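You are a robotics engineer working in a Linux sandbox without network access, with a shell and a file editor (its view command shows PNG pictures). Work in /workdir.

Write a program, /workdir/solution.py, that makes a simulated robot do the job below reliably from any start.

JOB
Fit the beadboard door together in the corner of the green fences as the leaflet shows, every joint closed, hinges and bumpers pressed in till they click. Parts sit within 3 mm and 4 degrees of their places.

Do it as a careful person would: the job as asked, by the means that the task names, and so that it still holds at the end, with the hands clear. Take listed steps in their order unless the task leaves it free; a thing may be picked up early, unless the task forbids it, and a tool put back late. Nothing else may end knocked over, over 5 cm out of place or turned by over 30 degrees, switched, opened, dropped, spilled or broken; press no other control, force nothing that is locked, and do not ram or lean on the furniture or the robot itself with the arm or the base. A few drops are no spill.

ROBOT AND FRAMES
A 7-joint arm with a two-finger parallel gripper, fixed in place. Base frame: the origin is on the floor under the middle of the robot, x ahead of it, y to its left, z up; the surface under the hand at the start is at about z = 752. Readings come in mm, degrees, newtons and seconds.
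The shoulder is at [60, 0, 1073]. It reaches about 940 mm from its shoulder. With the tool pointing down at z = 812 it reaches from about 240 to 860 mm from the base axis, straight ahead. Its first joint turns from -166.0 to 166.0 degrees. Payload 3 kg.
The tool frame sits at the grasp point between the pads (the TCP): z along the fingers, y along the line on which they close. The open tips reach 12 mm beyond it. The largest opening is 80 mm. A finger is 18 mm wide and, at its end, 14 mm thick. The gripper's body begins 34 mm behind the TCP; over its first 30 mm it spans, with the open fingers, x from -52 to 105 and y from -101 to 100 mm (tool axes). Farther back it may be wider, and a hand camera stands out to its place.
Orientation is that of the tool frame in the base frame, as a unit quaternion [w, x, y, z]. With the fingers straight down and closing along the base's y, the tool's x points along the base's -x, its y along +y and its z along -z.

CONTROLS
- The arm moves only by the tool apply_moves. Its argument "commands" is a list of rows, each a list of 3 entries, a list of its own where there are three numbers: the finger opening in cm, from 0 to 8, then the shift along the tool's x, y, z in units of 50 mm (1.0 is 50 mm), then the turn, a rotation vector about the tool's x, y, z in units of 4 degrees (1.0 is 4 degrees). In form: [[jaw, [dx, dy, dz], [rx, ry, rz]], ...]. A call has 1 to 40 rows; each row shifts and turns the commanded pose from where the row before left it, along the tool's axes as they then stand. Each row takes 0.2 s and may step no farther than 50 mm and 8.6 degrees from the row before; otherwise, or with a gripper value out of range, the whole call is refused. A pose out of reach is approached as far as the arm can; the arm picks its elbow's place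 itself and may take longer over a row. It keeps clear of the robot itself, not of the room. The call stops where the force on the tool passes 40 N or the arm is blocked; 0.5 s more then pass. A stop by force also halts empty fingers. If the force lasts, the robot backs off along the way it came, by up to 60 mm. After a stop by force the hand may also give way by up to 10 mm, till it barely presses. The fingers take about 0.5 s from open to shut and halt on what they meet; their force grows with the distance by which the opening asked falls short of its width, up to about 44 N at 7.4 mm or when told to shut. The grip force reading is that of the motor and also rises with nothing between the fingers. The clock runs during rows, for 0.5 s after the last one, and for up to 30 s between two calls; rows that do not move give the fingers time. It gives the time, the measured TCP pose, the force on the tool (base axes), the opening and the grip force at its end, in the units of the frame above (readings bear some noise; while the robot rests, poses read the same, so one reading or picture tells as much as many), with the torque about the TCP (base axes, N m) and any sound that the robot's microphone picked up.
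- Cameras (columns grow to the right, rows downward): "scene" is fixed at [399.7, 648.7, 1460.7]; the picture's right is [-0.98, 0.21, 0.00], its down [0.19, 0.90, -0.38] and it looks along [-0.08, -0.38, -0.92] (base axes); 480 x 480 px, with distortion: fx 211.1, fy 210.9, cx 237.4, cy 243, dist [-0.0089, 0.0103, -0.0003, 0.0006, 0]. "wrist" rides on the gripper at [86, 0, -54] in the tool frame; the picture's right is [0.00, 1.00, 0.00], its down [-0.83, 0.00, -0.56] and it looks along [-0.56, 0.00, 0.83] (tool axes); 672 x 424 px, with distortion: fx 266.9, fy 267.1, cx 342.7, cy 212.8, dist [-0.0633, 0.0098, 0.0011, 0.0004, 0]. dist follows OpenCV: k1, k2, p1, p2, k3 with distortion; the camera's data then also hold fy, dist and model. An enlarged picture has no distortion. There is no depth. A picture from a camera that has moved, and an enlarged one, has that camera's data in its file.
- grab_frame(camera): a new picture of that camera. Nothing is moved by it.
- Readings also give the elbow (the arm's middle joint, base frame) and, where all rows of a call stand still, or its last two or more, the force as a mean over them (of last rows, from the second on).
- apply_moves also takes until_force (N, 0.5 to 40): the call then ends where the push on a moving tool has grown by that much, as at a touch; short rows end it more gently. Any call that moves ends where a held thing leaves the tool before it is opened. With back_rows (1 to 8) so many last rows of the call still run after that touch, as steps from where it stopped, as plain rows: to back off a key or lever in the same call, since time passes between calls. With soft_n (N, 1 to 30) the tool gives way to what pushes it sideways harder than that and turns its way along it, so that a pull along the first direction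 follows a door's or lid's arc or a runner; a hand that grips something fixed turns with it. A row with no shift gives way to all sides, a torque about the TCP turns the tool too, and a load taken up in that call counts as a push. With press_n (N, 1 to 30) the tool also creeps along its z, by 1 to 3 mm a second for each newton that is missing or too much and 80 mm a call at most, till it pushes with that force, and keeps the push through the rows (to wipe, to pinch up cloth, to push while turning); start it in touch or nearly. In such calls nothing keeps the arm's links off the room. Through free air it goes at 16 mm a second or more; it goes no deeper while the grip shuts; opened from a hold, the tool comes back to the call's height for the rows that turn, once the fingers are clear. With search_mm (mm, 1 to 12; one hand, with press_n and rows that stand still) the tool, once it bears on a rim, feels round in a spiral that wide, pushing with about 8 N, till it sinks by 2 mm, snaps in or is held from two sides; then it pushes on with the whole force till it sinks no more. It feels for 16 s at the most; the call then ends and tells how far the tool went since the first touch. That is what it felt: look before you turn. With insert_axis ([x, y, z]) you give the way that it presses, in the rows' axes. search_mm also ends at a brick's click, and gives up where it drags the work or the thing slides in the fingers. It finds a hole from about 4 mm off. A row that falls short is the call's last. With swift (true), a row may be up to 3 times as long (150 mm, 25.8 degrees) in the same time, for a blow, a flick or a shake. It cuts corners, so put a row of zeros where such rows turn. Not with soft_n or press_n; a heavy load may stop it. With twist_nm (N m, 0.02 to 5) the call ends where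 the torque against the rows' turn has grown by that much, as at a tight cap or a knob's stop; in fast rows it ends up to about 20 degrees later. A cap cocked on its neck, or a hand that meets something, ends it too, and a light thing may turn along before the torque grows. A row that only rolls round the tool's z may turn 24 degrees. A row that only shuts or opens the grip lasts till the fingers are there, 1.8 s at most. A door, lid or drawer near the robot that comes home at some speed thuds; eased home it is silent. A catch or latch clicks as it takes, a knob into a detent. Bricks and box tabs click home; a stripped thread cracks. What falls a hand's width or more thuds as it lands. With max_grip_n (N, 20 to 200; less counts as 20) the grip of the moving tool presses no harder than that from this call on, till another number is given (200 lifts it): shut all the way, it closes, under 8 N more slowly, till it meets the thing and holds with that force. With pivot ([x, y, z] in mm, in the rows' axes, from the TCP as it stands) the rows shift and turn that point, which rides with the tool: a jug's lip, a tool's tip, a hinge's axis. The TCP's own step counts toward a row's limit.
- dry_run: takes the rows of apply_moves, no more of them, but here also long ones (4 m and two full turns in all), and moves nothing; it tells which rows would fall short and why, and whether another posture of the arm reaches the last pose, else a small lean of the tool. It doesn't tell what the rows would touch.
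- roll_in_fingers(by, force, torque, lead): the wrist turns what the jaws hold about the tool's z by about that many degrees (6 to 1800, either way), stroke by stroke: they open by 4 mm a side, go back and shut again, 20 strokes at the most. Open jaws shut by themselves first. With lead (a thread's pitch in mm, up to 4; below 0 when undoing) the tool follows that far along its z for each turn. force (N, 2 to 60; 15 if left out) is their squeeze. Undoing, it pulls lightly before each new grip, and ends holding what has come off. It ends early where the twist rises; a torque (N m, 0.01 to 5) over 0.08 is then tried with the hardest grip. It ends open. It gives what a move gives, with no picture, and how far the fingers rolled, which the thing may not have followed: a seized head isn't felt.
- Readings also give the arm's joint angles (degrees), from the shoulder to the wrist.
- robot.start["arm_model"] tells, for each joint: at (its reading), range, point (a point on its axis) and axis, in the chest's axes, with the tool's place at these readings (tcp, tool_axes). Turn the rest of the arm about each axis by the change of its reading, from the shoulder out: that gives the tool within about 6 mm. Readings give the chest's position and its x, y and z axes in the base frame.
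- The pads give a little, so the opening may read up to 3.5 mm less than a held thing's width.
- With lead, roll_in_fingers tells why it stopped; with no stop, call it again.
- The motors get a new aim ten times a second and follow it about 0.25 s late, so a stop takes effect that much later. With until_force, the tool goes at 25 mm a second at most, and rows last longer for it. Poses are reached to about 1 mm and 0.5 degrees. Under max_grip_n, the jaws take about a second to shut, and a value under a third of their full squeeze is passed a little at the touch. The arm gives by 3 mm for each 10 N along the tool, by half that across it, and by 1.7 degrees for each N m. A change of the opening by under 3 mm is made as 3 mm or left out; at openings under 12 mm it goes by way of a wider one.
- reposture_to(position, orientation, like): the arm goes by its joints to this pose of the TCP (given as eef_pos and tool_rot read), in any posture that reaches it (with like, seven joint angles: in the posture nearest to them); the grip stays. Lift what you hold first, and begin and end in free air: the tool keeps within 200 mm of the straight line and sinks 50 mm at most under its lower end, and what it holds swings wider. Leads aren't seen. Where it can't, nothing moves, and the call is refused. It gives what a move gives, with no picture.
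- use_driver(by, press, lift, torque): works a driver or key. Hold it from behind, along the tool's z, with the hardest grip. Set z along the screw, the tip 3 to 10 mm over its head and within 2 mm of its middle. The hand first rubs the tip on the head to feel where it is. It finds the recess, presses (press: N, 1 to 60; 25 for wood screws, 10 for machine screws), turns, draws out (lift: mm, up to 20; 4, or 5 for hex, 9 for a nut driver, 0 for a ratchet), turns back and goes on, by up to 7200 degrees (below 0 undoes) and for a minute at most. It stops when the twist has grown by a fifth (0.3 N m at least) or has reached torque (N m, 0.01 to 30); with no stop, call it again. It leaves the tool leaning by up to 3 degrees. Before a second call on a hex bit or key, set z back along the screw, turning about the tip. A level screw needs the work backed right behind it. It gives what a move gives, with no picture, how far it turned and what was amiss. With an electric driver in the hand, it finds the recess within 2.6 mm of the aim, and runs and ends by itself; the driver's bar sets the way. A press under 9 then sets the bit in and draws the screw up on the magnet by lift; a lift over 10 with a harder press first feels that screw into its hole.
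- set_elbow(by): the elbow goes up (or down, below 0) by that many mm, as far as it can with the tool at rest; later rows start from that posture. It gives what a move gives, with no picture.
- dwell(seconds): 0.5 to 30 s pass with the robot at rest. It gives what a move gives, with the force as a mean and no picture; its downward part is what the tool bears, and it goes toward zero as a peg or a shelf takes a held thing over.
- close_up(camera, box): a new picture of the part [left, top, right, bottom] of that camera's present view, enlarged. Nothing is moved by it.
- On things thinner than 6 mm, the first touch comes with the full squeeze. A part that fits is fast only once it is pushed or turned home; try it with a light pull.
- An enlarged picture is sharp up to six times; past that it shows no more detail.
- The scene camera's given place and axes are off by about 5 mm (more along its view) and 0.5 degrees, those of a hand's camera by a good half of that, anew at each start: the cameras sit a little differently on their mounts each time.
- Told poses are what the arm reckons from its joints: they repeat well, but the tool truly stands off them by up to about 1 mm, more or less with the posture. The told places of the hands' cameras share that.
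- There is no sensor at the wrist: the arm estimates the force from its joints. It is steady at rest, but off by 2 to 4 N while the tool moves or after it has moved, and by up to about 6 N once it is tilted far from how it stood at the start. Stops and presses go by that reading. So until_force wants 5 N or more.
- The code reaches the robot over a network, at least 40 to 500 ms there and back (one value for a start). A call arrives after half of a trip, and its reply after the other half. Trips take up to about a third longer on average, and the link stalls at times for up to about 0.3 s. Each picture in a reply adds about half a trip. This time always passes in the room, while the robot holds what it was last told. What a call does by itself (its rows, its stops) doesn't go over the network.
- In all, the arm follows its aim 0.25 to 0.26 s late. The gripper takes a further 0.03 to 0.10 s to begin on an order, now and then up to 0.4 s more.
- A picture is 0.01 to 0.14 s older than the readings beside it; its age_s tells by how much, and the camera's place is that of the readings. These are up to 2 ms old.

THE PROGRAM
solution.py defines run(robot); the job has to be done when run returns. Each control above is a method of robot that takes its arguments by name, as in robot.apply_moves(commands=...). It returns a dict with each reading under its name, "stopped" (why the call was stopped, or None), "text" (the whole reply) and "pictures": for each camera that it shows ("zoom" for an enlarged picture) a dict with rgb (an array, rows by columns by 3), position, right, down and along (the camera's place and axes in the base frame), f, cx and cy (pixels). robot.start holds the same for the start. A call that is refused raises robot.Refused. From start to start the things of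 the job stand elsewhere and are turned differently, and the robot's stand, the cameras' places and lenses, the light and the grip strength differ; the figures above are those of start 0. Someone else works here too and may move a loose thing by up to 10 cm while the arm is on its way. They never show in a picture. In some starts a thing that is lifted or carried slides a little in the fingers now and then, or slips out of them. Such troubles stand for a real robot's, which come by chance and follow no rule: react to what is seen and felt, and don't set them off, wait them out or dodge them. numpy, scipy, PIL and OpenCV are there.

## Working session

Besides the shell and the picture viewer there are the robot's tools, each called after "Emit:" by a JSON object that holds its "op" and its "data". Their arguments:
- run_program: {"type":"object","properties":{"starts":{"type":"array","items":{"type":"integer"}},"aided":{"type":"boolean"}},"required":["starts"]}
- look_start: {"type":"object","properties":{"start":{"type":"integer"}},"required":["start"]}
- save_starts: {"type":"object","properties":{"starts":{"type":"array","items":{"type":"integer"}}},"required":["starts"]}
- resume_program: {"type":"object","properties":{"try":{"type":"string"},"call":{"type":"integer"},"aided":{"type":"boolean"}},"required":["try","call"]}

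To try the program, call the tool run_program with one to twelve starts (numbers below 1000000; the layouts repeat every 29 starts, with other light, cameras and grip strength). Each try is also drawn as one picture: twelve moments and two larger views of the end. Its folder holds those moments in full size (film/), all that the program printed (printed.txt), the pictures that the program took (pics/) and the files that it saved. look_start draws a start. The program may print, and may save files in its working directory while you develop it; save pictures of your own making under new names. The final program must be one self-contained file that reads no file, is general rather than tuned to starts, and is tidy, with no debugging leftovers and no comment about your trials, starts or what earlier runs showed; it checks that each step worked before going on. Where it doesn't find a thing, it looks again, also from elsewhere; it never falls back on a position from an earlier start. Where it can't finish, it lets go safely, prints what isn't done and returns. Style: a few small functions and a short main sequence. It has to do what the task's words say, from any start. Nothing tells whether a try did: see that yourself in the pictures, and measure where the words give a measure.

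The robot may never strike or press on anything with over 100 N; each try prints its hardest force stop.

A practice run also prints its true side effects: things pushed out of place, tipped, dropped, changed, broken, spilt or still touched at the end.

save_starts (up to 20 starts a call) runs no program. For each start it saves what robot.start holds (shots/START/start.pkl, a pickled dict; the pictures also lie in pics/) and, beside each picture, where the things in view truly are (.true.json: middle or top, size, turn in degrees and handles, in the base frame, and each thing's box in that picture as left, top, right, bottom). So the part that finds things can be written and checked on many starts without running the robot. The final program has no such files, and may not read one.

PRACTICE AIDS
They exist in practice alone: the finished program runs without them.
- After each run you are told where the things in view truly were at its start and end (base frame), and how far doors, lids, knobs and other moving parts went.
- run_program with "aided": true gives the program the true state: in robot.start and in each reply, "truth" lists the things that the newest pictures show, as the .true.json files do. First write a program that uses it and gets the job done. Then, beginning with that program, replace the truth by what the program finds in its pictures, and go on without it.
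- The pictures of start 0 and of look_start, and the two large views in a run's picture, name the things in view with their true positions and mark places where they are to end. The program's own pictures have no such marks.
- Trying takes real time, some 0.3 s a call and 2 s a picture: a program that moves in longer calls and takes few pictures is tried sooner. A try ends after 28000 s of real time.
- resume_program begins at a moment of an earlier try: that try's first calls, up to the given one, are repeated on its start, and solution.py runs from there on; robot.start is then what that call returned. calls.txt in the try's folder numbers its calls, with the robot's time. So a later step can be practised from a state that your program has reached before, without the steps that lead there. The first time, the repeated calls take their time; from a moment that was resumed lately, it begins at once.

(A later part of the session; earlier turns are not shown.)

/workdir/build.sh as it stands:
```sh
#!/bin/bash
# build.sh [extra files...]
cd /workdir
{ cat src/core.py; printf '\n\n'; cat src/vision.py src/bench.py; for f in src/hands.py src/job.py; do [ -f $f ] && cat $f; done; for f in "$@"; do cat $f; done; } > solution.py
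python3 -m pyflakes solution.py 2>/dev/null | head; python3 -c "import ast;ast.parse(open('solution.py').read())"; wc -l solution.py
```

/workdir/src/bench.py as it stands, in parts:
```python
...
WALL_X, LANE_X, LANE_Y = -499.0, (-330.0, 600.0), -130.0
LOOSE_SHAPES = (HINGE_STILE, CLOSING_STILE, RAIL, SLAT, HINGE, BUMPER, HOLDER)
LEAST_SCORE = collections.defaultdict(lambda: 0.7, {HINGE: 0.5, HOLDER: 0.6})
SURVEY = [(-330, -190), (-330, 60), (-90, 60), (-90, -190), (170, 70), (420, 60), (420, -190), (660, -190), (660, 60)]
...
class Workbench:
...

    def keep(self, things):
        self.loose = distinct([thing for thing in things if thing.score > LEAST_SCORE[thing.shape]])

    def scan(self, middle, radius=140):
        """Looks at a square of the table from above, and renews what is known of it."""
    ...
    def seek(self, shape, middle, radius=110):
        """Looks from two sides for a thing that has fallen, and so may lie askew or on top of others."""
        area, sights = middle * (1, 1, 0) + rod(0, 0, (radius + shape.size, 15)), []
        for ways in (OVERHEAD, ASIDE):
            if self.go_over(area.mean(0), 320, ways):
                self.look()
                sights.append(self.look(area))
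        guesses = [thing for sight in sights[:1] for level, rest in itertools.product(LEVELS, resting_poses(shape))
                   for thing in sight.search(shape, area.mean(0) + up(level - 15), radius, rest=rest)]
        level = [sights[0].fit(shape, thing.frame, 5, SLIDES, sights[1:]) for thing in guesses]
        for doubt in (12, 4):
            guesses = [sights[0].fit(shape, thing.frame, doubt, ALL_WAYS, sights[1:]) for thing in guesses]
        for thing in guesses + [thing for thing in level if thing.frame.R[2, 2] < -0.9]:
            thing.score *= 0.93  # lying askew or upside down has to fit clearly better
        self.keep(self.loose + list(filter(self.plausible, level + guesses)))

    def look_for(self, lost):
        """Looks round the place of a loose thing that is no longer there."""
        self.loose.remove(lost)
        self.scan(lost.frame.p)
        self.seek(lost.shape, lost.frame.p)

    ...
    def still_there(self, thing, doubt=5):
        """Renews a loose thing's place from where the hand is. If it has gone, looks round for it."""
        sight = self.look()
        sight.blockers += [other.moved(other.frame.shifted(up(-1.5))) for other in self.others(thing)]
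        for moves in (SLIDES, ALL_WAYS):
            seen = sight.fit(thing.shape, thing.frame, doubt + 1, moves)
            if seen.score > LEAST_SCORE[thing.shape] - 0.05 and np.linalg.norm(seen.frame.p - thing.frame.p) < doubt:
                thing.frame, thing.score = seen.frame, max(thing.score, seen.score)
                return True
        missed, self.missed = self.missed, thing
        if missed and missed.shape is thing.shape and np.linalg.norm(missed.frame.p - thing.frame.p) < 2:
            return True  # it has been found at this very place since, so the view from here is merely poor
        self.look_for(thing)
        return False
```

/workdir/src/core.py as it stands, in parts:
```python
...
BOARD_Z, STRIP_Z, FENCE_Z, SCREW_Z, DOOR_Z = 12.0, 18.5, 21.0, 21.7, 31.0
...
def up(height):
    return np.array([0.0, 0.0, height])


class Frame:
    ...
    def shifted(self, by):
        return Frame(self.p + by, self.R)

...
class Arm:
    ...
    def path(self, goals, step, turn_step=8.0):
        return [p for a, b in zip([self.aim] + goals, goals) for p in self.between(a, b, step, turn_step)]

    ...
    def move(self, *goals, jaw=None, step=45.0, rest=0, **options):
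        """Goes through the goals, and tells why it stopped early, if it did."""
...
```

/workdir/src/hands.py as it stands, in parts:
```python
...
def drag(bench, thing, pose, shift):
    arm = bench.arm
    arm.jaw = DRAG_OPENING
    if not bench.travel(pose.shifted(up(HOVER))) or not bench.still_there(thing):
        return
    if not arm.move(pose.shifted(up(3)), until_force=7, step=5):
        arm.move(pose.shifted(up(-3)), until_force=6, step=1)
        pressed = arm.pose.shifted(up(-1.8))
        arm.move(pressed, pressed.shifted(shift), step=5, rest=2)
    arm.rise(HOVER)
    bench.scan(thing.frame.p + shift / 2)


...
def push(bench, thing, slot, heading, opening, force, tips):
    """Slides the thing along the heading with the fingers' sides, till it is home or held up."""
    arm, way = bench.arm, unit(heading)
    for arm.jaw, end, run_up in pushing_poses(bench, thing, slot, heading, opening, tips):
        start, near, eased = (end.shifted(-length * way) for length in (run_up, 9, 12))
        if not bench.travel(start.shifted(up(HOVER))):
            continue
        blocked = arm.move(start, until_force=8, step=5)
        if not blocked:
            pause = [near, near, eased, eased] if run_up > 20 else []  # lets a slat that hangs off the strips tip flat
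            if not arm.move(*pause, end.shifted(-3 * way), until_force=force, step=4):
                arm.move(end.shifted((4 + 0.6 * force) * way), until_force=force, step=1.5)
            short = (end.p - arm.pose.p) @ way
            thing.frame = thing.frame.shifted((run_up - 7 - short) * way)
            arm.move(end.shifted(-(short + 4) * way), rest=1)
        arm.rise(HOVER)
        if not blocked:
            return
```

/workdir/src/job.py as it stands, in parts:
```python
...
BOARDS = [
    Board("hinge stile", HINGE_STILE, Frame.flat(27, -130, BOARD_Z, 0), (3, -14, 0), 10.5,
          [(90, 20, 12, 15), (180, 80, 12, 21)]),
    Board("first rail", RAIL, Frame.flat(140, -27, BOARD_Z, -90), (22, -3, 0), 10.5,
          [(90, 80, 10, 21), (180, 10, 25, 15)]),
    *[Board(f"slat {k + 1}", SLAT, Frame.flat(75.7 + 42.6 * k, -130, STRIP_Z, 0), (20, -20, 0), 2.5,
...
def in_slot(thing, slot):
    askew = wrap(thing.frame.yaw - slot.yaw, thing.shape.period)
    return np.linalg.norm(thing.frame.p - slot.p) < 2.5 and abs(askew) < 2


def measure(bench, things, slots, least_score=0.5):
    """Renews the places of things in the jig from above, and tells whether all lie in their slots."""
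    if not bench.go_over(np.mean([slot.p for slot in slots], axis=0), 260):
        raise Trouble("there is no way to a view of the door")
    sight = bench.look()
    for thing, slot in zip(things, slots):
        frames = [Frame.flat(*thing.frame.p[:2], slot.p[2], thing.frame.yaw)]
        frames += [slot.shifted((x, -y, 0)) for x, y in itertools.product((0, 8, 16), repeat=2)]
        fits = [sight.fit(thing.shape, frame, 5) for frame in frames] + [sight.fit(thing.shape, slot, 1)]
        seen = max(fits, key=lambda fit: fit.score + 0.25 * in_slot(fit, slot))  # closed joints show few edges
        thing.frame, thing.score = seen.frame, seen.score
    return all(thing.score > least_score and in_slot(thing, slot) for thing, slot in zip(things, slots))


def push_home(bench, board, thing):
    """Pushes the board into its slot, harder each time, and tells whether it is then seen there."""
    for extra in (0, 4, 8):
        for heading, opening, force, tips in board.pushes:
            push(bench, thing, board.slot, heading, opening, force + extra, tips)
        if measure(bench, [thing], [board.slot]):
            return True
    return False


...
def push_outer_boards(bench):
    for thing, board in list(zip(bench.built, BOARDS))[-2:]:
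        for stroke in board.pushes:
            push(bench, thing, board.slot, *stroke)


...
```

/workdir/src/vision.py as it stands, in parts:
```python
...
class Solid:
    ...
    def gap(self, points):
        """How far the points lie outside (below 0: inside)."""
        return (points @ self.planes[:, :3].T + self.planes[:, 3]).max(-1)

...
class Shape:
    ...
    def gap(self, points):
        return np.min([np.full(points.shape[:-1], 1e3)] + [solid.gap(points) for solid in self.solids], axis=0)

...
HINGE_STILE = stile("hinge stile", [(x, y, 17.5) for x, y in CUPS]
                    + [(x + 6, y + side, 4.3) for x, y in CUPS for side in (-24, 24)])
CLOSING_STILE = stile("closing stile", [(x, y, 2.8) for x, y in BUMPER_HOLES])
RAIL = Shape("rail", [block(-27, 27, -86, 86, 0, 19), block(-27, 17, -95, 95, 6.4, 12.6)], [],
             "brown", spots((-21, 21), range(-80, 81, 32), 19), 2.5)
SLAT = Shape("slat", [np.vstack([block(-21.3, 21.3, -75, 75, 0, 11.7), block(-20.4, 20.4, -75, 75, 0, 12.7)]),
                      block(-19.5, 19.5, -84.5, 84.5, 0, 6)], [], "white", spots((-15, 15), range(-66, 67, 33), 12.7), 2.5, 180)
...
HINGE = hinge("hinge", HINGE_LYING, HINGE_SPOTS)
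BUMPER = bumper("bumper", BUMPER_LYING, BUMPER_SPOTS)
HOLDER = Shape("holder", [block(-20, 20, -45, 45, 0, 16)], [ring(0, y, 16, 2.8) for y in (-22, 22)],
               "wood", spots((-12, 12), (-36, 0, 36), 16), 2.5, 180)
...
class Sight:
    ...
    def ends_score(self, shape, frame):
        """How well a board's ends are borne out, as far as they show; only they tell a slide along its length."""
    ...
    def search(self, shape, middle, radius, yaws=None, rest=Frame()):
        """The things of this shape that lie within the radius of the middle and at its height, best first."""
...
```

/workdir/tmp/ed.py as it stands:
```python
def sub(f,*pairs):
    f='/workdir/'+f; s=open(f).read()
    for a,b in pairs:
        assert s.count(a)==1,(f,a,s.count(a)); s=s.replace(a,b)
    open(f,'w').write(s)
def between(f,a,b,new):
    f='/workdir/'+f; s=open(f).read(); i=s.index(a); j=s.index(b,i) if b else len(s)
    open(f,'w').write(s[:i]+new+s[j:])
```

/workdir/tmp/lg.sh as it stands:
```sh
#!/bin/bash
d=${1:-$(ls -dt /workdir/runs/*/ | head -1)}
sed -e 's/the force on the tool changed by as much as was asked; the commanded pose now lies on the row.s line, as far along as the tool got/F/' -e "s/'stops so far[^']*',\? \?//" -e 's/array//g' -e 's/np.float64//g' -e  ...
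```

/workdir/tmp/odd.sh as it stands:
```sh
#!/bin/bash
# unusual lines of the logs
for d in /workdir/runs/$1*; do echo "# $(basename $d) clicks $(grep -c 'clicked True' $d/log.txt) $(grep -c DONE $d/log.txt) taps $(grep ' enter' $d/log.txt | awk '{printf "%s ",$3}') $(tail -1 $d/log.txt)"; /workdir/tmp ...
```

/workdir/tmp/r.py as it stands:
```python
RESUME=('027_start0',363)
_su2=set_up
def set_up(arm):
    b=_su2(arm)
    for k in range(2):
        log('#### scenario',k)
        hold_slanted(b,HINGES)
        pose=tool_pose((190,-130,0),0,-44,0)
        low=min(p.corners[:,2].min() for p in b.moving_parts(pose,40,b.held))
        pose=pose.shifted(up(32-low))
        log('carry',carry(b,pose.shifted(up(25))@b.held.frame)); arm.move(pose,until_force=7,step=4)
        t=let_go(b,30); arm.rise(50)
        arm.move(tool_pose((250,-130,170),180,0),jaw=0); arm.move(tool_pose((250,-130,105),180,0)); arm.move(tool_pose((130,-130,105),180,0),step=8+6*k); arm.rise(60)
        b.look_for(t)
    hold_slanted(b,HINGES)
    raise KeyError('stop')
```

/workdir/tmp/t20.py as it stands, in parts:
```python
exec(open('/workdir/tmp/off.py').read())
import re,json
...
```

```bash
cd /workdir; cat > tmp/e1.py <<'E'
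import sys; sys.path.insert(0,'/workdir/tmp')
from ed import *
sub('src/bench.py',
("LOOSE_SHAPES = (HINGE_STILE, CLOSING_STILE, RAIL, SLAT, HINGE, BUMPER, HOLDER)\n",
 "BOARD_SHAPES = (HINGE_STILE, CLOSING_STILE, RAIL, SLAT)\nLOOSE_SHAPES = (*BOARD_SHAPES, HINGE, BUMPER, HOLDER)\n"),
("""            if seen.score > LEAST_SCORE[thing.shape] - 0.05 and np.linalg.norm(seen.frame.p - thing.frame.p) < doubt:
""","""            if (seen.score > LEAST_SCORE[thing.shape] - 0.05 and np.linalg.norm(seen.frame.p - thing.frame.p) < doubt
                    and (thing.shape not in BOARD_SHAPES or sight.ends_score(thing.shape, seen.frame) > 0.45)):
"""),
("""        self.keep(self.loose + list(filter(self.plausible, level + guesses)))
""","""        for thing in level + guesses:
            thing.score *= 1 - 0.15 * self.over_its_like(thing)
        self.keep(self.loose + list(filter(self.plausible, level + guesses)))
"""),
("""    def keep(self, things):""",'''    def over_its_like(self, thing):
        """The share of the thing that is over fitted boards of its colour, whose edges may pass for its own."""
        below = thing.frame(thing.shape.spots) * (1, 1, 0) + up(DOOR_Z - 3)
        alike = [other for other in self.built if other.shape.colour == thing.shape.colour]
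        return np.any([other.gap(below) < 0 for other in alike], axis=0).mean()

    def keep(self, things):'''))
sub('src/hands.py',
("""    bench.scan(thing.frame.p + shift / 2)
""","""    thing.frame = thing.frame.shifted(shift / 2)
    bench.look_for(thing)
"""),
('''till it is home or held up."""''','''till it is home or held up.

    Tells whether the fingers got behind it."""'''),
("blocked = arm.move(start, until_force=8, step=5)","blocked = arm.move(start.shifted(up(20))) or arm.move(start, until_force=8, step=2.5)"),
("""        if not blocked:
            return""","""        if not blocked:
            return True
    return False"""))
sub('src/job.py',
("""        seen = max(fits, key""","""        if thing in bench.loose or thing.shape is HINGE_STILE:  # nothing keeps it from sliding far out
            fits += sight.search(thing.shape, slot.p + (40, -40, 0), 45, [slot.yaw])
        seen = max(fits, key"""),
("""    for extra in (0, 4, 8):
        for heading, opening, force, tips in board.pushes:
            push(bench, thing, board.slot, heading, opening, force + extra, tips)
""","""    for extra in (0, 3, 6, 8):
        for heading, opening, force, tips in board.pushes:
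            if not push(bench, thing, board.slot, heading, opening, force + extra, tips) and not extra:
                break
"""),
("""    for thing, board in list(zip(bench.built, BOARDS))[-2:]:
""","""    if not in_slot(bench.built[0], BOARDS[0].slot):
        push(bench, bench.built[0], BOARDS[0].slot, *BOARDS[0].pushes[0])
    for thing, board in list(zip(bench.built, BOARDS))[-2:]:
"""))
E
python3 tmp/e1.py; sed -n '/^def push(/,$p' src/hands.py; grep -h "NOTE none" runs/03[34]*/log.txt runs/027*/log.txt | wc -l;  grep -c "push.*none" runs/03[34]*/log.txt runs/027*/log.txt | tr '\n' ' '
```

```text
def push(bench, thing, slot, heading, opening, force, tips):
    """Slides the thing along the heading with the fingers' sides, till it is home or held up.

    Tells whether the fingers got behind it."""
    arm, way = bench.arm, unit(heading)
    for arm.jaw, end, run_up in pushing_poses(bench, thing, slot, heading, opening, tips):
        start, near, eased = (end.shifted(-length * way) for length in (run_up, 9, 12))
        if not bench.travel(start.shifted(up(HOVER))):
            continue
        blocked = arm.move(start.shifted(up(20))) or arm.move(start, until_force=8, step=2.5)
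        if not blocked:
            pause = [near, near, eased, eased] if run_up > 20 else []  # lets a slat that hangs off the strips tip flat
            if not arm.move(*pause, end.shifted(-3 * way), until_force=force, step=4):
                arm.move(end.shifted((4 + 0.6 * force) * way), until_force=force, step=1.5)
            short = (end.p - arm.pose.p) @ way
            thing.frame = thing.frame.shifted((run_up - 7 - short) * way)
            arm.move(end.shifted(-(short + 4) * way), rest=1)
        arm.rise(HOVER)
        if not blocked:
            return True
    return False
13
runs/033_start11/log.txt:0 runs/033_start12/log.txt:2 runs/033_start16/log.txt:1 runs/033_start17/log.txt:1 runs/033_start18/log.txt:0 runs/033_start19/log.txt:1 runs/033_start20/log.txt:1 runs/033_start21/log.txt:0 runs/034_start21/log.txt:1 runs/034_start22/log.txt:1 runs/034_start23/log.txt:1 runs/034_start24/log.txt:4 runs/034_start25/log.txt:1 runs/034_start26/log.txt:1 runs/034_start27/log.txt:4 runs/034_start28/log.txt:1 runs/027_start0/log.txt:1 runs/027_start3/log.txt:1 runs/027_start4/log.txt:1 runs/027_start5/log.txt:1 runs/027_start7/log.txt:2 runs/027_start8/log.txt:1 
```

```bash
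cd /workdir; python3 - <<'E'
import sys; sys.path.insert(0,'/workdir/tmp')
from ed import *
sub('src/hands.py',("blocked = arm.move(start.shifted(up(20))) or arm.move(start, until_force=8, step=2.5)","blocked = arm.move(start, until_force=8, step=2.5)"))
E
echo "RESUME=('034_start27',309)" > tmp/r.py; ./build.sh tmp/dbg.py tmp/r.py
```

```text
1599 solution.py
```

Emit:
{"op": "resume_program", "data": {"try": "034_start27", "call": 309, "aided": true}}

```text
start 27: the program ran to its end; ended at 922 s after 262 calls; force stops 0; side effects: none; picture: runs/035_start27/film.png
truly, at the start (base frame, mm): hinge stile middle [251.0, 567.0, 749.0], turned -43.0 degrees; closing stile middle [617.0, 286.0, 749.0], turned 132.0 degrees; door rail middle [204.0, 646.0, 749.0], turned -52.0 degrees; door rail middle [629.0, 164.0, 749.0], turned 132.0 degrees; beadboard slat middle [86.0, 675.0, 746.0], turned -43.0 degrees; beadboard slat middle [696.0, 123.0, 746.0], turned -47.0 degrees; beadboard slat middle [448.0, 779.0, 746.0], turned 25.0 degrees; beadboard slat middle [35.0, 747.0, 746.0], turned -55.0 degrees; press-in hinge middle [848.0, 59.0, 758.0], turned -83.0 degrees; press-in hinge middle [801.0, 315.0, 758.0], turned -82.0 degrees; door bumper middle [888.0, 179.0, 746.0], turned 142.0 degrees; bumper holder middle [706.0, 30.0, 748.0], turned 45.0 degrees
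truly, at the end (base frame, mm): hinge stile middle [362.0, 536.0, 761.0], turned -45.0 degrees; closing stile middle [521.0, 377.0, 761.0], turned 135.0 degrees; door rail middle [515.0, 529.0, 761.0], turned -135.0 degrees; door rail middle [369.0, 384.0, 761.0], turned 45.0 degrees; beadboard slat middle [396.0, 502.0, 765.0], turned -45.0 degrees; beadboard slat middle [457.0, 442.0, 765.0], turned -45.0 degrees; beadboard slat middle [487.0, 411.0, 765.0], turned -45.0 degrees; beadboard slat middle [427.0, 472.0, 765.0], turned 135.0 degrees; press-in hinge middle [412.0, 592.0, 801.0], turned -45.0 degrees; press-in hinge middle [306.0, 486.0, 801.0], turned -45.0 degrees; door bumper middle [451.0, 289.0, 771.0], turned -29.0 degrees; door bumper middle [609.0, 447.0, 771.0], turned -122.0 degrees; door leaflet middle [802.0, 615.0, 873.0], turned -48.0 degrees
The door is fitted together.
```

```bash
cd /workdir; head -12 runs/035_start27/log.txt | cut -c1-170; tmp/odd.sh 035; echo "RESUME=('034_start24',303)" > tmp/r.py; ./build.sh tmp/dbg.py tmp/r.py
```

```text
== closing stile n 309 t 499.2
  there closing stile 1.00 (383.7 -126.8 0.0 y176.8) -> (383.9 -127.7 0.0 y176.8) T(385.2 -126.6 9.2 y177 t0)
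  grip cost 0 [-93.   0.   0.]
  let go (283.2 -143.7 12.8 y-179.9) w 53.8
  there closing stile 0.99 (283.0 -144.0 12.0 y180.0) -> (282.4 -145.3 12.0 y179.8) T(283.4 -142.2 21.2 y-180 t0)
  push 90 NOTE none
  measured False closing stile 1.00 (281.0 -172.1 12.0 y179.8) T(281.2 -172.6 21.2 y-180 t0)
  push 90 -0.5
  push 180 -0.3
  measured True closing stile 0.85 (253.3 -129.6 12.0 y180.0) T(253.0 -130.1 21.2 y-180 t0)
== hinge n 360 t 584.9
  measured True hinge stile 0.63 (27.0 -130.3 12.0 y-0.0) T(28.1 -130.2 21.2 y0 t0)
# 035_start27 clicks 4 1 taps 0 0 0 0  cpu 12.1 MB 214
== closing stile n 309 t 499.2
 push 90 NOTE none
 measured False closing stile 1.00 (281.0 -172.1 12.0 y179.8) T(281.2 -172.6 21.2 y-180 t0)
1599 solution.py
```

Emit:
{"op": "resume_program", "data": {"try": "034_start24", "call": 303, "aided": true}}

```text
start 24: the program ran to its end; ended at 844 s after 261 calls; force stops 0; side effects: none; picture: runs/036_start24/film.png
truly, at the start (base frame, mm): hinge stile middle [333.0, 447.0, 749.0], turned -45.0 degrees; closing stile middle [666.0, 112.0, 749.0], turned 131.0 degrees; door rail middle [249.0, 485.0, 749.0], turned -35.0 degrees; door rail middle [709.0, 33.0, 749.0], turned 137.0 degrees; beadboard slat middle [156.0, 529.0, 746.0], turned -51.0 degrees; beadboard slat middle [764.0, -29.0, 746.0], turned -48.0 degrees; beadboard slat middle [435.0, 665.0, 746.0], turned -162.0 degrees; beadboard slat middle [152.0, 683.0, 746.0], turned 116.0 degrees; press-in hinge middle [824.0, 250.0, 758.0], turned 35.0 degrees; press-in hinge middle [918.0, 144.0, 758.0], turned 21.0 degrees; door bumper middle [656.0, -81.0, 746.0], turned 64.0 degrees; door bumper middle [914.0, -137.0, 746.0], turned 68.0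 degrees
truly, at the end (base frame, mm): hinge stile middle [433.0, 395.0, 761.0], turned -45.0 degrees; closing stile middle [592.0, 235.0, 761.0], turned 135.0 degrees; door rail middle [585.0, 388.0, 761.0], turned -135.0 degrees; door rail middle [440.0, 243.0, 761.0], turned 45.0 degrees; beadboard slat middle [467.0, 361.0, 765.0], turned 135.0 degrees; beadboard slat middle [558.0, 270.0, 765.0], turned 135.0 degrees; beadboard slat middle [497.0, 331.0, 765.0], turned 135.0 degrees; beadboard slat middle [527.0, 300.0, 765.0], turned -45.0 degrees; press-in hinge middle [483.0, 451.0, 801.0], turned -45.0 degrees; press-in hinge middle [376.0, 345.0, 801.0], turned -45.0 degrees; door bumper middle [521.0, 147.0, 771.0], turned -61.0 degrees; door bumper middle [680.0, 306.0, 771.0], turned -120.0 degrees; door leaflet middle [822.0, 551.0, 873.0], turned -38.0 degrees
The door is fitted together.
```

```bash
cd /workdir; head -8 runs/036_start24/log.txt | cut -c1-170; ./build.sh tmp/dbg.py; rm -rf runs/027* runs/029* runs/030* runs/031* runs/032*
```

```text
== closing stile n 303 t 458.8
  NOT there closing stile score 0.88 (390.3 -168.9 0.0 y176.0) 0.88 was (392.1 -165.3 0.0 y175.9) T(387.4 -212.6 8.8 y176 t0)
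  scan [ 392. -165.    0.] ['bumper 1.00 (521.8 -312.0 0.0 y-70.2)', 'closing stile 1.00 (386.2 -212.7 0.0 y176.0)']
  SEEK closing stile [ 392. -165.    0.] ['1.00 (386.2 -212.7 0.0 y176.0) T(387.4 -212.6 8.8 y176 t0)'] cpu 2 n 320
  there closing stile 1.00 (386.2 -212.7 0.0 y176.0) -> (387.1 -213.5 0.0 y176.0) T(387.4 -212.6 8.8 y176 t0)
  grip cost 3 [86.  0.  0.]
  let go (283.1 -144.1 11.7 y-179.7) w 53.8
  there closing stile 1.00 (283.0 -144.0 12.0 y180.0) -> (283.0 -144.1 12.0 y-179.8) T(283.5 -142.5 20.8 y180 t0)
1598 solution.py
```

Emit:
{"op": "run_program", "data": {"starts": [30,31,35,38,39,40,42,43,44,47], "aided": true}}

```text
start 30: the program ran to its end; ended at 890 s after 593 calls; force stops 0; side effects: none; picture: runs/037_start30/film.png
truly, at the start (base frame, mm): hinge stile middle [200.0, 544.0, 749.0], turned -41.0 degrees; closing stile middle [553.0, 191.0, 749.0], turned 136.0 degrees; door rail middle [114.0, 576.0, 749.0], turned -46.0 degrees; door rail middle [796.0, 308.0, 749.0], turned 30.0 degrees; beadboard slat middle [38.0, 655.0, 746.0], turned -43.0 degrees; beadboard slat middle [576.0, 92.0, 746.0], turned -52.0 degrees; beadboard slat middle [324.0, 805.0, 746.0], turned 62.0 degrees; beadboard slat middle [-91.0, 687.0, 746.0], turned 104.0 degrees; press-in hinge middle [765.0, 44.0, 758.0], turned 157.0 degrees; press-in hinge middle [722.0, -74.0, 758.0], turned -104.0 degrees; door bumper middle [752.0, 183.0, 746.0], turned -112.0 degrees
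truly, at the end (base frame, mm): hinge stile middle [291.0, 466.0, 761.0], turned -45.0 degrees; closing stile middle [451.0, 306.0, 761.0], turned 135.0 degrees; door rail middle [444.0, 459.0, 761.0], turned -135.0 degrees; door rail middle [299.0, 313.0, 761.0], turned 45.0 degrees; beadboard slat middle [326.0, 432.0, 765.0], turned -45.0 degrees; beadboard slat middle [356.0, 401.0, 765.0], turned 135.0 degrees; beadboard slat middle [417.0, 341.0, 765.0], turned -45.0 degrees; beadboard slat middle [386.0, 371.0, 765.0], turned -45.0 degrees; press-in hinge middle [235.0, 416.0, 801.0], turned -45.0 degrees; press-in hinge middle [341.0, 522.0, 801.0], turned -44.0 degrees; door bumper middle [380.0, 218.0, 771.0], turned 147.0 degrees; door bumper middle [539.0, 377.0, 771.0], turned -153.0 degrees; door leaflet middle [625.0, 630.0, 873.0], turned -34.0 degrees
The door is fitted together.

start 31: the program ran to its end; ended at 1019 s after 543 calls; force stops 0; side effects: none; picture: runs/037_start31/film.png
truly, at the start (base frame, mm): hinge stile middle [335.0, 459.0, 749.0], turned -48.0 degrees; closing stile middle [665.0, 127.0, 749.0], turned -48.0 degrees; door rail middle [192.0, 449.0, 749.0], turned -50.0 degrees; door rail middle [670.0, -7.0, 749.0], turned 139.0 degrees; beadboard slat middle [146.0, 531.0, 746.0], turned -43.0 degrees; beadboard slat middle [712.0, -78.0, 746.0], turned -44.0 degrees; beadboard slat middle [335.0, 672.0, 746.0], turned -43.0 degrees; beadboard slat middle [88.0, 635.0, 746.0], turned -50.0 degrees; press-in hinge middle [854.0, -124.0, 758.0], turned -45.0 degrees; press-in hinge middle [910.0, 15.0, 758.0], turned -154.0 degrees; door bumper middle [799.0, -157.0, 746.0], turned -171.0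 degrees; door bumper middle [779.0, 323.0, 746.0], turned 177.0 degrees; door leaflet middle [682.0, 595.0, 873.0], turned -53.0 degrees
truly, at the end (base frame, mm): hinge stile middle [397.0, 359.0, 761.0], turned -45.0 degrees; closing stile middle [557.0, 200.0, 761.0], turned 135.0 degrees; door rail middle [405.0, 207.0, 761.0], turned 45.0 degrees; door rail middle [550.0, 353.0, 761.0], turned -135.0 degrees; beadboard slat middle [432.0, 325.0, 765.0], turned -45.0 degrees; beadboard slat middle [522.0, 235.0, 765.0], turned -45.0 degrees; beadboard slat middle [462.0, 295.0, 765.0], turned -45.0 degrees; beadboard slat middle [492.0, 265.0, 765.0], turned 135.0 degrees; press-in hinge middle [447.0, 416.0, 801.0], turned -46.0 degrees; press-in hinge middle [341.0, 310.0, 801.0], turned -45.0 degrees; door bumper middle [486.0, 112.0, 771.0], turned -60.0 degrees; door bumper middle [644.0, 270.0, 771.0], turned -150.0 degrees; door leaflet middle [682.0, 595.0, 873.0], turned -53.0 degrees
The door is fitted together.

start 35: the program ran to its end; ended at 1068 s after 570 calls; force stops 0; side effects: none; picture: runs/037_start35/film.png
truly, at the start (base frame, mm): hinge stile middle [202.0, 595.0, 749.0], turned -38.0 degrees; closing stile middle [660.0, 350.0, 749.0], turned -43.0 degrees; door rail middle [440.0, 621.0, 749.0], turned -139.0 degrees; door rail middle [483.0, 156.0, 749.0], turned 127.0 degrees; beadboard slat middle [35.0, 610.0, 746.0], turned 141.0 degrees; beadboard slat middle [586.0, 60.0, 746.0], turned -65.0 degrees; beadboard slat middle [153.0, 825.0, 746.0], turned -79.0 degrees; beadboard slat middle [-58.0, 709.0, 746.0], turned 122.0 degrees; press-in hinge middle [745.0, -20.0, 758.0], turned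 -85.0 degrees; press-in hinge middle [818.0, 167.0, 758.0], turned 143.0 degrees; door bumper middle [730.0, 164.0, 746.0], turned -44.0 degrees; door bumper middle [738.0, 117.0, 746.0], turned -55.0 degrees; bumper holder middle [635.0, -41.0, 748.0], turned 45.0 degrees
truly, at the end (base frame, mm): hinge stile middle [291.0, 465.0, 761.0], turned -45.0 degrees; closing stile middle [451.0, 306.0, 761.0], turned 135.0 degrees; door rail middle [299.0, 313.0, 761.0], turned 45.0 degrees; door rail middle [444.0, 459.0, 761.0], turned -135.0 degrees; beadboard slat middle [326.0, 431.0, 765.0], turned 135.0 degrees; beadboard slat middle [386.0, 371.0, 765.0], turned 135.0 degrees; beadboard slat middle [417.0, 340.0, 765.0], turned 135.0 degrees; beadboard slat middle [356.0, 401.0, 765.0], turned -45.0 degrees; press-in hinge middle [235.0, 415.0, 801.0], turned -45.0 degrees; press-in hinge middle [341.0, 521.0, 801.0], turned -45.0 degrees; door bumper middle [538.0, 377.0, 771.0], turned -119.0 degrees; door bumper middle [380.0, 218.0, 771.0], turned -30.0 degrees; door leaflet middle [573.0, 721.0, 873.0], turned -43.0 degrees
The door is fitted together.

start 38: the program ran to its end; ended at 1039 s after 569 calls; force stops 0; side effects: none; picture: runs/037_start38/film.png
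truly, at the start (base frame, mm): hinge stile middle [320.0, 464.0, 749.0], turned -46.0 degrees; closing stile middle [681.0, 137.0, 749.0], turned 139.0 degrees; door rail middle [245.0, 497.0, 749.0], turned -43.0 degrees; door rail middle [702.0, 25.0, 749.0], turned 126.0 degrees; beadboard slat middle [163.0, 536.0, 746.0], turned -49.0 degrees; beadboard slat middle [759.0, -30.0, 746.0], turned -45.0 degrees; beadboard slat middle [567.0, 559.0, 746.0], turned -141.0 degrees; beadboard slat middle [211.0, 706.0, 746.0], turned -32.0 degrees; press-in hinge middle [863.0, -27.0, 758.0], turned 45.0 degrees; press-in hinge middle [887.0, 195.0, 758.0], turned 35.0 degrees; door bumper middle [540.0, 42.0, 746.0], turned -62.0 degrees
truly, at the end (base frame, mm): hinge stile middle [433.0, 395.0, 761.0], turned -45.0 degrees; closing stile middle [592.0, 235.0, 761.0], turned 135.0 degrees; door rail middle [585.0, 388.0, 761.0], turned -135.0 degrees; door rail middle [440.0, 243.0, 761.0], turned 45.0 degrees; beadboard slat middle [497.0, 331.0, 765.0], turned 135.0 degrees; beadboard slat middle [527.0, 300.0, 765.0], turned -45.0 degrees; beadboard slat middle [558.0, 270.0, 765.0], turned 135.0 degrees; beadboard slat middle [467.0, 361.0, 765.0], turned -45.0 degrees; press-in hinge middle [482.0, 451.0, 801.0], turned -45.0 degrees; press-in hinge middle [376.0, 345.0, 801.0], turned -45.0 degrees; door bumper middle [521.0, 148.0, 771.0], turned -30.0 degrees; door bumper middle [680.0, 306.0, 771.0], turned -121.0 degrees; door leaflet middle [812.0, 541.0, 873.0], turned -40.0 degrees
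The door is fitted together.

start 39: the program ran to its end; ended at 1012 s after 607 calls; force stops 0; side effects: none; picture: runs/037_start39/film.png
truly, at the start (base frame, mm): hinge stile middle [281.0, 404.0, 749.0], turned -46.0 degrees; closing stile middle [648.0, 100.0, 749.0], turned 130.0 degrees; door rail middle [227.0, 475.0, 749.0], turned -50.0 degrees; door rail middle [743.0, 58.0, 749.0], turned 128.0 degrees; beadboard slat middle [364.0, 610.0, 746.0], turned 68.0 degrees; beadboard slat middle [887.0, 4.0, 746.0], turned -121.0 degrees; beadboard slat middle [178.0, 691.0, 746.0], turned -106.0 degrees; beadboard slat middle [101.0, 522.0, 746.0], turned 151.0 degrees; press-in hinge middle [870.0, 174.0, 758.0], turned 106.0 degrees; press-in hinge middle [638.0, -60.0, 758.0], turned 159.0 degrees; door bumper middle [781.0, -75.0, 746.0], turned -122.0 degrees; door leaflet middle [723.0, 476.0, 873.0], turned -50.0 degrees
truly, at the end (base frame, mm): hinge stile middle [397.0, 360.0, 761.0], turned -45.0 degrees; closing stile middle [557.0, 200.0, 761.0], turned 135.0 degrees; door rail middle [405.0, 207.0, 761.0], turned 45.0 degrees; door rail middle [550.0, 353.0, 761.0], turned -135.0 degrees; beadboard slat middle [462.0, 296.0, 765.0], turned -45.0 degrees; beadboard slat middle [522.0, 235.0, 765.0], turned 135.0 degrees; beadboard slat middle [492.0, 265.0, 765.0], turned 135.0 degrees; beadboard slat middle [432.0, 326.0, 765.0], turned 135.0 degrees; press-in hinge middle [341.0, 310.0, 801.0], turned -45.0 degrees; press-in hinge middle [447.0, 416.0, 801.0], turned -45.0 degrees; door bumper middle [644.0, 271.0, 771.0], turned -120.0 degrees; door bumper middle [486.0, 112.0, 771.0], turned -63.0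 degrees; door leaflet middle [723.0, 476.0, 873.0], turned -50.0 degrees
The door is fitted together.

start 40: the program ran to its end; ended at 1031 s after 655 calls; force stops 0; side effects: none; picture: runs/037_start40/film.png
truly, at the start (base frame, mm): hinge stile middle [536.0, 289.0, 749.0], turned -87.0 degrees; closing stile middle [799.0, -119.0, 749.0], turned 7.0 degrees; door rail middle [519.0, 372.0, 749.0], turned -90.0 degrees; door rail middle [505.0, -282.0, 749.0], turned 88.0 degrees; beadboard slat middle [556.0, 470.0, 746.0], turned 95.0 degrees; beadboard slat middle [524.0, -356.0, 746.0], turned -96.0 degrees; beadboard slat middle [812.0, 267.0, 746.0], turned 175.0 degrees; beadboard slat middle [429.0, 527.0, 746.0], turned 2.0 degrees; press-in hinge middle [459.0, -513.0, 758.0], turned -20.0 degrees; press-in hinge middle [631.0, -176.0, 758.0], turned -134.0 degrees; door bumper middle [747.0, -336.0, 746.0], turned -59.0 degrees; door bumper middle [678.0, -252.0, 746.0], turned 169.0 degrees; bumper holder middle [470.0, -428.0, 748.0], turned 0.0 degrees
truly, at the end (base frame, mm): hinge stile middle [585.0, 173.0, 761.0], turned -90.0 degrees; closing stile middle [585.0, -53.0, 761.0], turned 90.0 degrees; door rail middle [688.0, 60.0, 761.0], turned 180.0 degrees; door rail middle [483.0, 60.0, 761.0], turned 0.0 degrees; beadboard slat middle [586.0, 125.0, 765.0], turned 90.0 degrees; beadboard slat middle [585.0, 39.0, 765.0], turned 90.0 degrees; beadboard slat middle [585.0, -4.0, 765.0], turned 90.0 degrees; beadboard slat middle [586.0, 82.0, 765.0], turned -90.0 degrees; press-in hinge middle [660.0, 178.0, 801.0], turned -90.0 degrees; press-in hinge middle [510.0, 178.0, 801.0], turned -90.0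 degrees; door bumper middle [473.0, -65.0, 771.0], turned -105.0 degrees; door bumper middle [697.0, -65.0, 771.0], turned -166.0 degrees; door leaflet middle [969.0, -1.0, 873.0], turned -86.0 degrees
The door is fitted together.

start 42: the program ran to its end; ended at 933 s after 630 calls; force stops 0; side effects: none; picture: runs/037_start42/film.png
truly, at the start (base frame, mm): hinge stile middle [287.0, 485.0, 749.0], turned -43.0 degrees; closing stile middle [598.0, 134.0, 749.0], turned 138.0 degrees; door rail middle [167.0, 480.0, 749.0], turned -40.0 degrees; door rail middle [633.0, 4.0, 749.0], turned 161.0 degrees; beadboard slat middle [101.0, 565.0, 746.0], turned -32.0 degrees; beadboard slat middle [736.0, 335.0, 746.0], turned -130.0 degrees; beadboard slat middle [186.0, 778.0, 746.0], turned -151.0 degrees; beadboard slat middle [-17.0, 615.0, 746.0], turned 117.0 degrees; press-in hinge middle [768.0, -150.0, 758.0], turned 112.0 degrees; press-in hinge middle [832.0, 51.0, 758.0], turned -131.0 degrees; door bumper middle [748.0, -29.0, 746.0], turned 105.0 degrees; door bumper middle [630.0, -135.0, 746.0], turned -51.0 degrees; door leaflet middle [747.0, 588.0, 873.0], turned -42.0 degrees
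truly, at the end (base frame, mm): hinge stile middle [362.0, 395.0, 761.0], turned -45.0 degrees; closing stile middle [521.0, 235.0, 761.0], turned 135.0 degrees; door rail middle [514.0, 388.0, 761.0], turned -135.0 degrees; door rail middle [369.0, 243.0, 761.0], turned 45.0 degrees; beadboard slat middle [396.0, 361.0, 765.0], turned -45.0 degrees; beadboard slat middle [427.0, 331.0, 765.0], turned 135.0 degrees; beadboard slat middle [457.0, 300.0, 765.0], turned 135.0 degrees; beadboard slat middle [487.0, 270.0, 765.0], turned -45.0 degrees; press-in hinge middle [306.0, 345.0, 801.0], turned -45.0 degrees; press-in hinge middle [412.0, 451.0, 801.0], turned -45.0 degrees; door bumper middle [451.0, 148.0, 771.0], turned -33.0 degrees; door bumper middle [609.0, 306.0, 771.0], turned -120.0 degrees; door leaflet middle [747.0, 588.0, 873.0], turned -42.0 degrees
The door is fitted together.

start 43: the program ran to its end; ended at 1014 s after 566 calls; force stops 0; side effects: none; picture: runs/037_start43/film.png
truly, at the start (base frame, mm): hinge stile middle [249.0, 601.0, 749.0], turned -43.0 degrees; closing stile middle [608.0, 282.0, 749.0], turned 138.0 degrees; door rail middle [159.0, 629.0, 749.0], turned -48.0 degrees; door rail middle [632.0, 163.0, 749.0], turned 141.0 degrees; beadboard slat middle [95.0, 671.0, 746.0], turned -43.0 degrees; beadboard slat middle [668.0, 88.0, 746.0], turned -46.0 degrees; beadboard slat middle [224.0, 840.0, 746.0], turned 20.0 degrees; beadboard slat middle [-20.0, 752.0, 746.0], turned -80.0 degrees; press-in hinge middle [897.0, 182.0, 758.0], turned -18.0 degrees; press-in hinge middle [761.0, 291.0, 758.0], turned -119.0 degrees; door bumper middle [854.0, 336.0, 746.0], turned 55.0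 degrees; door bumper middle [821.0, 91.0, 746.0], turned 85.0 degrees; bumper holder middle [706.0, 30.0, 748.0], turned 45.0 degrees
truly, at the end (base frame, mm): hinge stile middle [362.0, 536.0, 761.0], turned -45.0 degrees; closing stile middle [521.0, 377.0, 761.0], turned 135.0 degrees; door rail middle [514.0, 529.0, 761.0], turned -135.0 degrees; door rail middle [369.0, 384.0, 761.0], turned 45.0 degrees; beadboard slat middle [397.0, 502.0, 765.0], turned -45.0 degrees; beadboard slat middle [457.0, 442.0, 765.0], turned 135.0 degrees; beadboard slat middle [487.0, 411.0, 765.0], turned -45.0 degrees; beadboard slat middle [427.0, 472.0, 765.0], turned 135.0 degrees; press-in hinge middle [306.0, 486.0, 801.0], turned -45.0 degrees; press-in hinge middle [412.0, 593.0, 801.0], turned -45.0 degrees; door bumper middle [609.0, 447.0, 771.0], turned -120.0 degrees; door bumper middle [450.0, 289.0, 771.0], turned -31.0 degrees; door leaflet middle [736.0, 601.0, 873.0], turned -53.0 degrees
The door is fitted together.

start 44: the program ran to its end; ended at 907 s after 574 calls; force stops 0; side effects: none; picture: runs/037_start44/film.png
truly, at the start (base frame, mm): hinge stile middle [289.0, 495.0, 749.0], turned -48.0 degrees; closing stile middle [600.0, 116.0, 749.0], turned 132.0 degrees; door rail middle [185.0, 504.0, 749.0], turned -45.0 degrees; door rail middle [672.0, 55.0, 749.0], turned 133.0 degrees; beadboard slat middle [278.0, 721.0, 746.0], turned 25.0 degrees; beadboard slat middle [701.0, -24.0, 746.0], turned -43.0 degrees; beadboard slat middle [-3.0, 584.0, 746.0], turned -155.0 degrees; beadboard slat middle [72.0, 664.0, 746.0], turned -141.0 degrees; press-in hinge middle [830.0, -71.0, 758.0], turned -83.0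 degrees; press-in hinge middle [882.0, 283.0, 758.0], turned 128.0 degrees; door bumper middle [881.0, 88.0, 746.0], turned -104.0 degrees; door bumper middle [636.0, -114.0, 746.0], turned -64.0 degrees
truly, at the end (base frame, mm): hinge stile middle [362.0, 395.0, 761.0], turned -45.0 degrees; closing stile middle [521.0, 235.0, 761.0], turned 135.0 degrees; door rail middle [369.0, 243.0, 761.0], turned 45.0 degrees; door rail middle [514.0, 388.0, 761.0], turned -135.0 degrees; beadboard slat middle [457.0, 301.0, 765.0], turned -45.0 degrees; beadboard slat middle [426.0, 331.0, 765.0], turned -45.0 degrees; beadboard slat middle [487.0, 270.0, 765.0], turned 135.0 degrees; beadboard slat middle [396.0, 361.0, 765.0], turned 135.0 degrees; press-in hinge middle [412.0, 451.0, 801.0], turned -45.0 degrees; press-in hinge middle [306.0, 345.0, 801.0], turned -45.0 degrees; door bumper middle [609.0, 306.0, 771.0], turned -153.0 degrees; door bumper middle [451.0, 148.0, 771.0], turned -30.0 degrees; door leaflet middle [626.0, 617.0, 873.0], turned -45.0 degrees
The door is fitted together.

start 47: the program ran to its end; ended at 890 s after 555 calls; force stops 0; side effects: none; picture: runs/037_start47/film.png
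truly, at the start (base frame, mm): hinge stile middle [292.0, 484.0, 749.0], turned -49.0 degrees; closing stile middle [633.0, 170.0, 749.0], turned 134.0 degrees; door rail middle [214.0, 542.0, 749.0], turned -52.0 degrees; door rail middle [649.0, 50.0, 749.0], turned 135.0 degrees; beadboard slat middle [130.0, 609.0, 746.0], turned -55.0 degrees; beadboard slat middle [698.0, -24.0, 746.0], turned -38.0 degrees; beadboard slat middle [449.0, 707.0, 746.0], turned 109.0 degrees; beadboard slat middle [135.0, 746.0, 746.0], turned -35.0 degrees; press-in hinge middle [865.0, 22.0, 758.0], turned 32.0 degrees; press-in hinge middle [828.0, 180.0, 758.0], turned -171.0 degrees; door bumper middle [513.0, 55.0, 746.0], turned 2.0 degrees; door bumper middle [790.0, -127.0, 746.0], turned 42.0 degrees
truly, at the end (base frame, mm): hinge stile middle [397.0, 430.0, 761.0], turned -45.0 degrees; closing stile middle [557.0, 270.0, 761.0], turned 135.0 degrees; door rail middle [550.0, 423.0, 761.0], turned -135.0 degrees; door rail middle [405.0, 278.0, 761.0], turned 45.0 degrees; beadboard slat middle [432.0, 396.0, 765.0], turned 135.0 degrees; beadboard slat middle [492.0, 336.0, 765.0], turned -45.0 degrees; beadboard slat middle [523.0, 305.0, 765.0], turned -45.0 degrees; beadboard slat middle [462.0, 366.0, 765.0], turned -45.0 degrees; press-in hinge middle [341.0, 380.0, 801.0], turned -45.0 degrees; press-in hinge middle [447.0, 486.0, 801.0], turned -45.0 degrees; door bumper middle [644.0, 341.0, 771.0], turned -120.0 degrees; door bumper middle [486.0, 183.0, 771.0], turned -30.0 degrees; door leaflet middle [748.0, 582.0, 873.0], turned -53.0 degrees
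The door is fitted together.
```

```bash
cd /workdir; tmp/odd.sh 037 150 12 | grep -v "^ LOST"
```

```text
# 037_start30 clicks 4 1 taps 0 0 1 1  cpu 42.4 MB 290
== slat 4 n 243 t 359.6
 drag slat (-190.0 132.2 0.0 y107.3) [117. -20. 0.] [ 36. -71. 0.]
 SEEK slat [-174. 99. 0.] ['0.96 (-155.7 65.1 0.0 y108.0) T(-157.2 65.1 6.1 y108 t0)'] cpu 2 n 262
== closing stile n 326 t 501.9
 NOT there closing stile score 0.97 (405.2 -151.7 0.0 y-179.0) 0.97 was (405.7 -138.6 0.0 y-179.0) T(405.3 -138.3 9.1 y-179 t0)
 SEEK closing stile [ 406. -139. 0.] ['1.00 (405.6 -138.7 0.0 y-179.0) T(405.3 -138.3 9.1 y-179 t0)'] cpu 2 n 343
== close n 565 t 844.0
 measured False hinge stile 0.48 (26.5 -129.4 12.0 y0.2) T(26.3 -130.5 21.1 y0 t0)
 measured False rail 0.42 (140.9 -25.8 12.0 y-89.8) T(139.3 -27.0 21.1 y-90 t0)
 measured False rail 0.41 (141.9 -231.9 12.0 y90.0) T(139.6 -232.1 21.1 y90 t0)
 measured False closing stile 0.76 (257.7 -129.1 12.0 y178.2) T(252.6 -130.0 21.1 y-180 t0)
# 037_start31 clicks 4 1 taps 0 0 0 0  cpu 31.0 MB 295
# 037_start35 clicks 4 1 taps 1 1 1 0  cpu 36.0 MB 288
== slat 4 n 236 t 436.5
 drag slat (-324.7 25.4 0.0 y146.1) [129. -20. 0.] [ 19. -23. 0.]
 SEEK slat [-317. 16. 0.] ['0.99 (-309.6 5.7 0.0 y146.8) T(-310.5 7.7 6.3 y-33 t0)'] cpu 2 n 255
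# 037_start38 clicks 4 1 taps 0 0 0 1  cpu 35.6 MB 292
== hinge stile n 80 t 120.3
 push 90 NOTE none
 measured False hinge stile 1.00 (33.5 -174.2 12.0 y0.0) T(33.6 -174.0 20.4 y0 t0)
# 037_start39 clicks 4 1 taps 1 0 0 0  cpu 38.6 MB 284
== closing stile n 303 t 518.0
 NOT there closing stile score 0.03 (388.0 -138.0 0.0 y174.2) 0.03 was (388.2 -137.2 0.0 y175.2) T(409.3 -56.8 8.4 y175 t0)
 SEEK closing stile [ 388. -137. 0.] ['1.00 (407.6 -55.5 0.0 y175.5) T(409.3 -56.8 8.4 y175 t0)'] cpu 1 n 320
== bumper n 447 t 750.7
 sits False 0.43 [13.9 0.1 2.5] [5.1 4.1 0.4] w 11.6
# 037_start40 clicks 4 1 taps 4 0 2 1  cpu 58.3 MB 299
== second rail n 271 t 435.8
!!STOP stopped in row 5: the held thing left the tool; th n 280 p [ 413. -222. 58.] a [69. 0. 0.] F [-1. -1. 5.] w 0.0 J [-15. 21. -9. 140. 10. 20. -1
 SEEK rail [ 413. -222. 41.] ['0.94 (479.1 -210.6 0.0 y178.3) T(479.4 -211.2 9.5 y178 t0)'] cpu 1 n 294
== closing stile n 326 t 521.0
!!STOP stopped in row 4: the held thing left the tool; th n 335 p [312. 51. 74.] a [ 19. -10. 0.] F [0. 0. 3.] w 0.0 J [ 20. 53. -34. 89. 25. 42. 52.]
 SEEK closing stile [312. 51. 56.] ['1.00 (317.6 84.7 0.0 y96.4) T(318.3 84.7 9.5 y96 t0)'] cpu 2 n 349
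== hinge n 381 t 605.8
!!STOP stopped in row 4: the held thing left the tool; th n 412 p [ 190. -129. 136.] a [ 2. 47. 0.] F [ 0. -1. 0.] w 0.0 J [ 8. 24. -20. 122. 60. 68. 
 SEEK hinge [ 171. -129. 120.] ['0.71 (187.8 -124.8 30.9 y0.8 t12) T(191.3 -128.4 49.5 y-84 t91)'] cpu 12 n 423
# 037_start42 clicks 4 1 taps 0 0 0 0  cpu 48.0 MB 313
== slat 4 n 236 t 346.9
!!STOP stopped in row 4: the held thing left the tool; th n 245 p [-344. -219. 56.] a [-120. 0. -0.] F [-0. -1. -1.] w 0.0 J [ 50. 44. 43. 114. -47. 4
NOTE straighten [ 35. -10. 66. 132. -18. 38. -114.] [ 96. -4. 6. 131. -31. 41. -105.]
 SEEK slat [-355. -237. 41.] ['0.99 (-394.1 -238.7 0.0 y161.2) T(-393.9 -238.4 5.3 y161 t0)'] cpu 2 n 259
== bumper n 494 t 737.2
 measured False hinge stile 0.51 (27.8 -130.2 12.0 y0.2) T(27.9 -131.0 20.3 y-0 t0)
 measured False rail 0.38 (139.2 -26.9 12.0 y-90.0) T(141.4 -28.1 20.3 y-90 t0)
 measured False rail 0.41 (140.6 -232.4 12.0 y90.3) T(141.4 -233.9 20.3 y90 t0)
 measured False closing stile 0.77 (256.9 -130.0 12.0 y-177.8) T(254.1 -131.7 20.3 y180 t0)
 NOT there bumper score 0.00 (587.4 -317.1 0.0 y175.9) 0.00 was (589.0 -316.8 0.0 y173.8) T(593.1 -258.7 5.3 y53 t90)
 SEEK bumper [ 589. -317. 0.] ['0.98 (589.8 -255.1 0.0 y142.6) T(593.1 -258.7 5.3 y53 t90)'] cpu 4 n 537
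# 037_start43 clicks 4 1 taps 0 1 1 0  cpu 37.8 MB 291
== closing stile n 301 t 549.1
 NOT there closing stile score 0.97 (381.4 -147.4 0.0 y-177.3) 0.97 was (380.4 -135.8 0.0 y-177.3) T(380.7 -136.3 8.4 y-177 t0)
 SEEK closing stile [ 380. -136. 0.] ['1.00 (380.3 -135.7 0.0 y-177.3) T(380.7 -136.3 8.4 y-177 t0)'] cpu 1 n 317
== close n 538 t 960.6
NOTE straighten [ 4. 48. 71. 107. -70. 84. -40.] [ 77. 23. -17. 112. -24. 54. -64.]
 measured False hinge stile 0.51 (26.3 -129.6 12.0 y-0.5) T(27.2 -130.4 20.4 y-0 t0)
 measured False rail 0.43 (139.7 -26.4 12.0 y-90.0) T(140.4 -27.2 20.4 y-90 t0)
 measured False rail 0.43 (140.0 -232.0 12.0 y90.0) T(140.3 -232.3 20.4 y90 t0)
 measured False closing stile 0.79 (257.7 -129.5 12.0 y178.2) T(254.2 -129.9 20.4 y180 t0)
# 037_start44 clicks 4 1 taps 4 0 0 4  cpu 33.5 MB 284
# 037_start47 clicks 4 1 taps 0 2 1 0  cpu 33.3 MB 286
```

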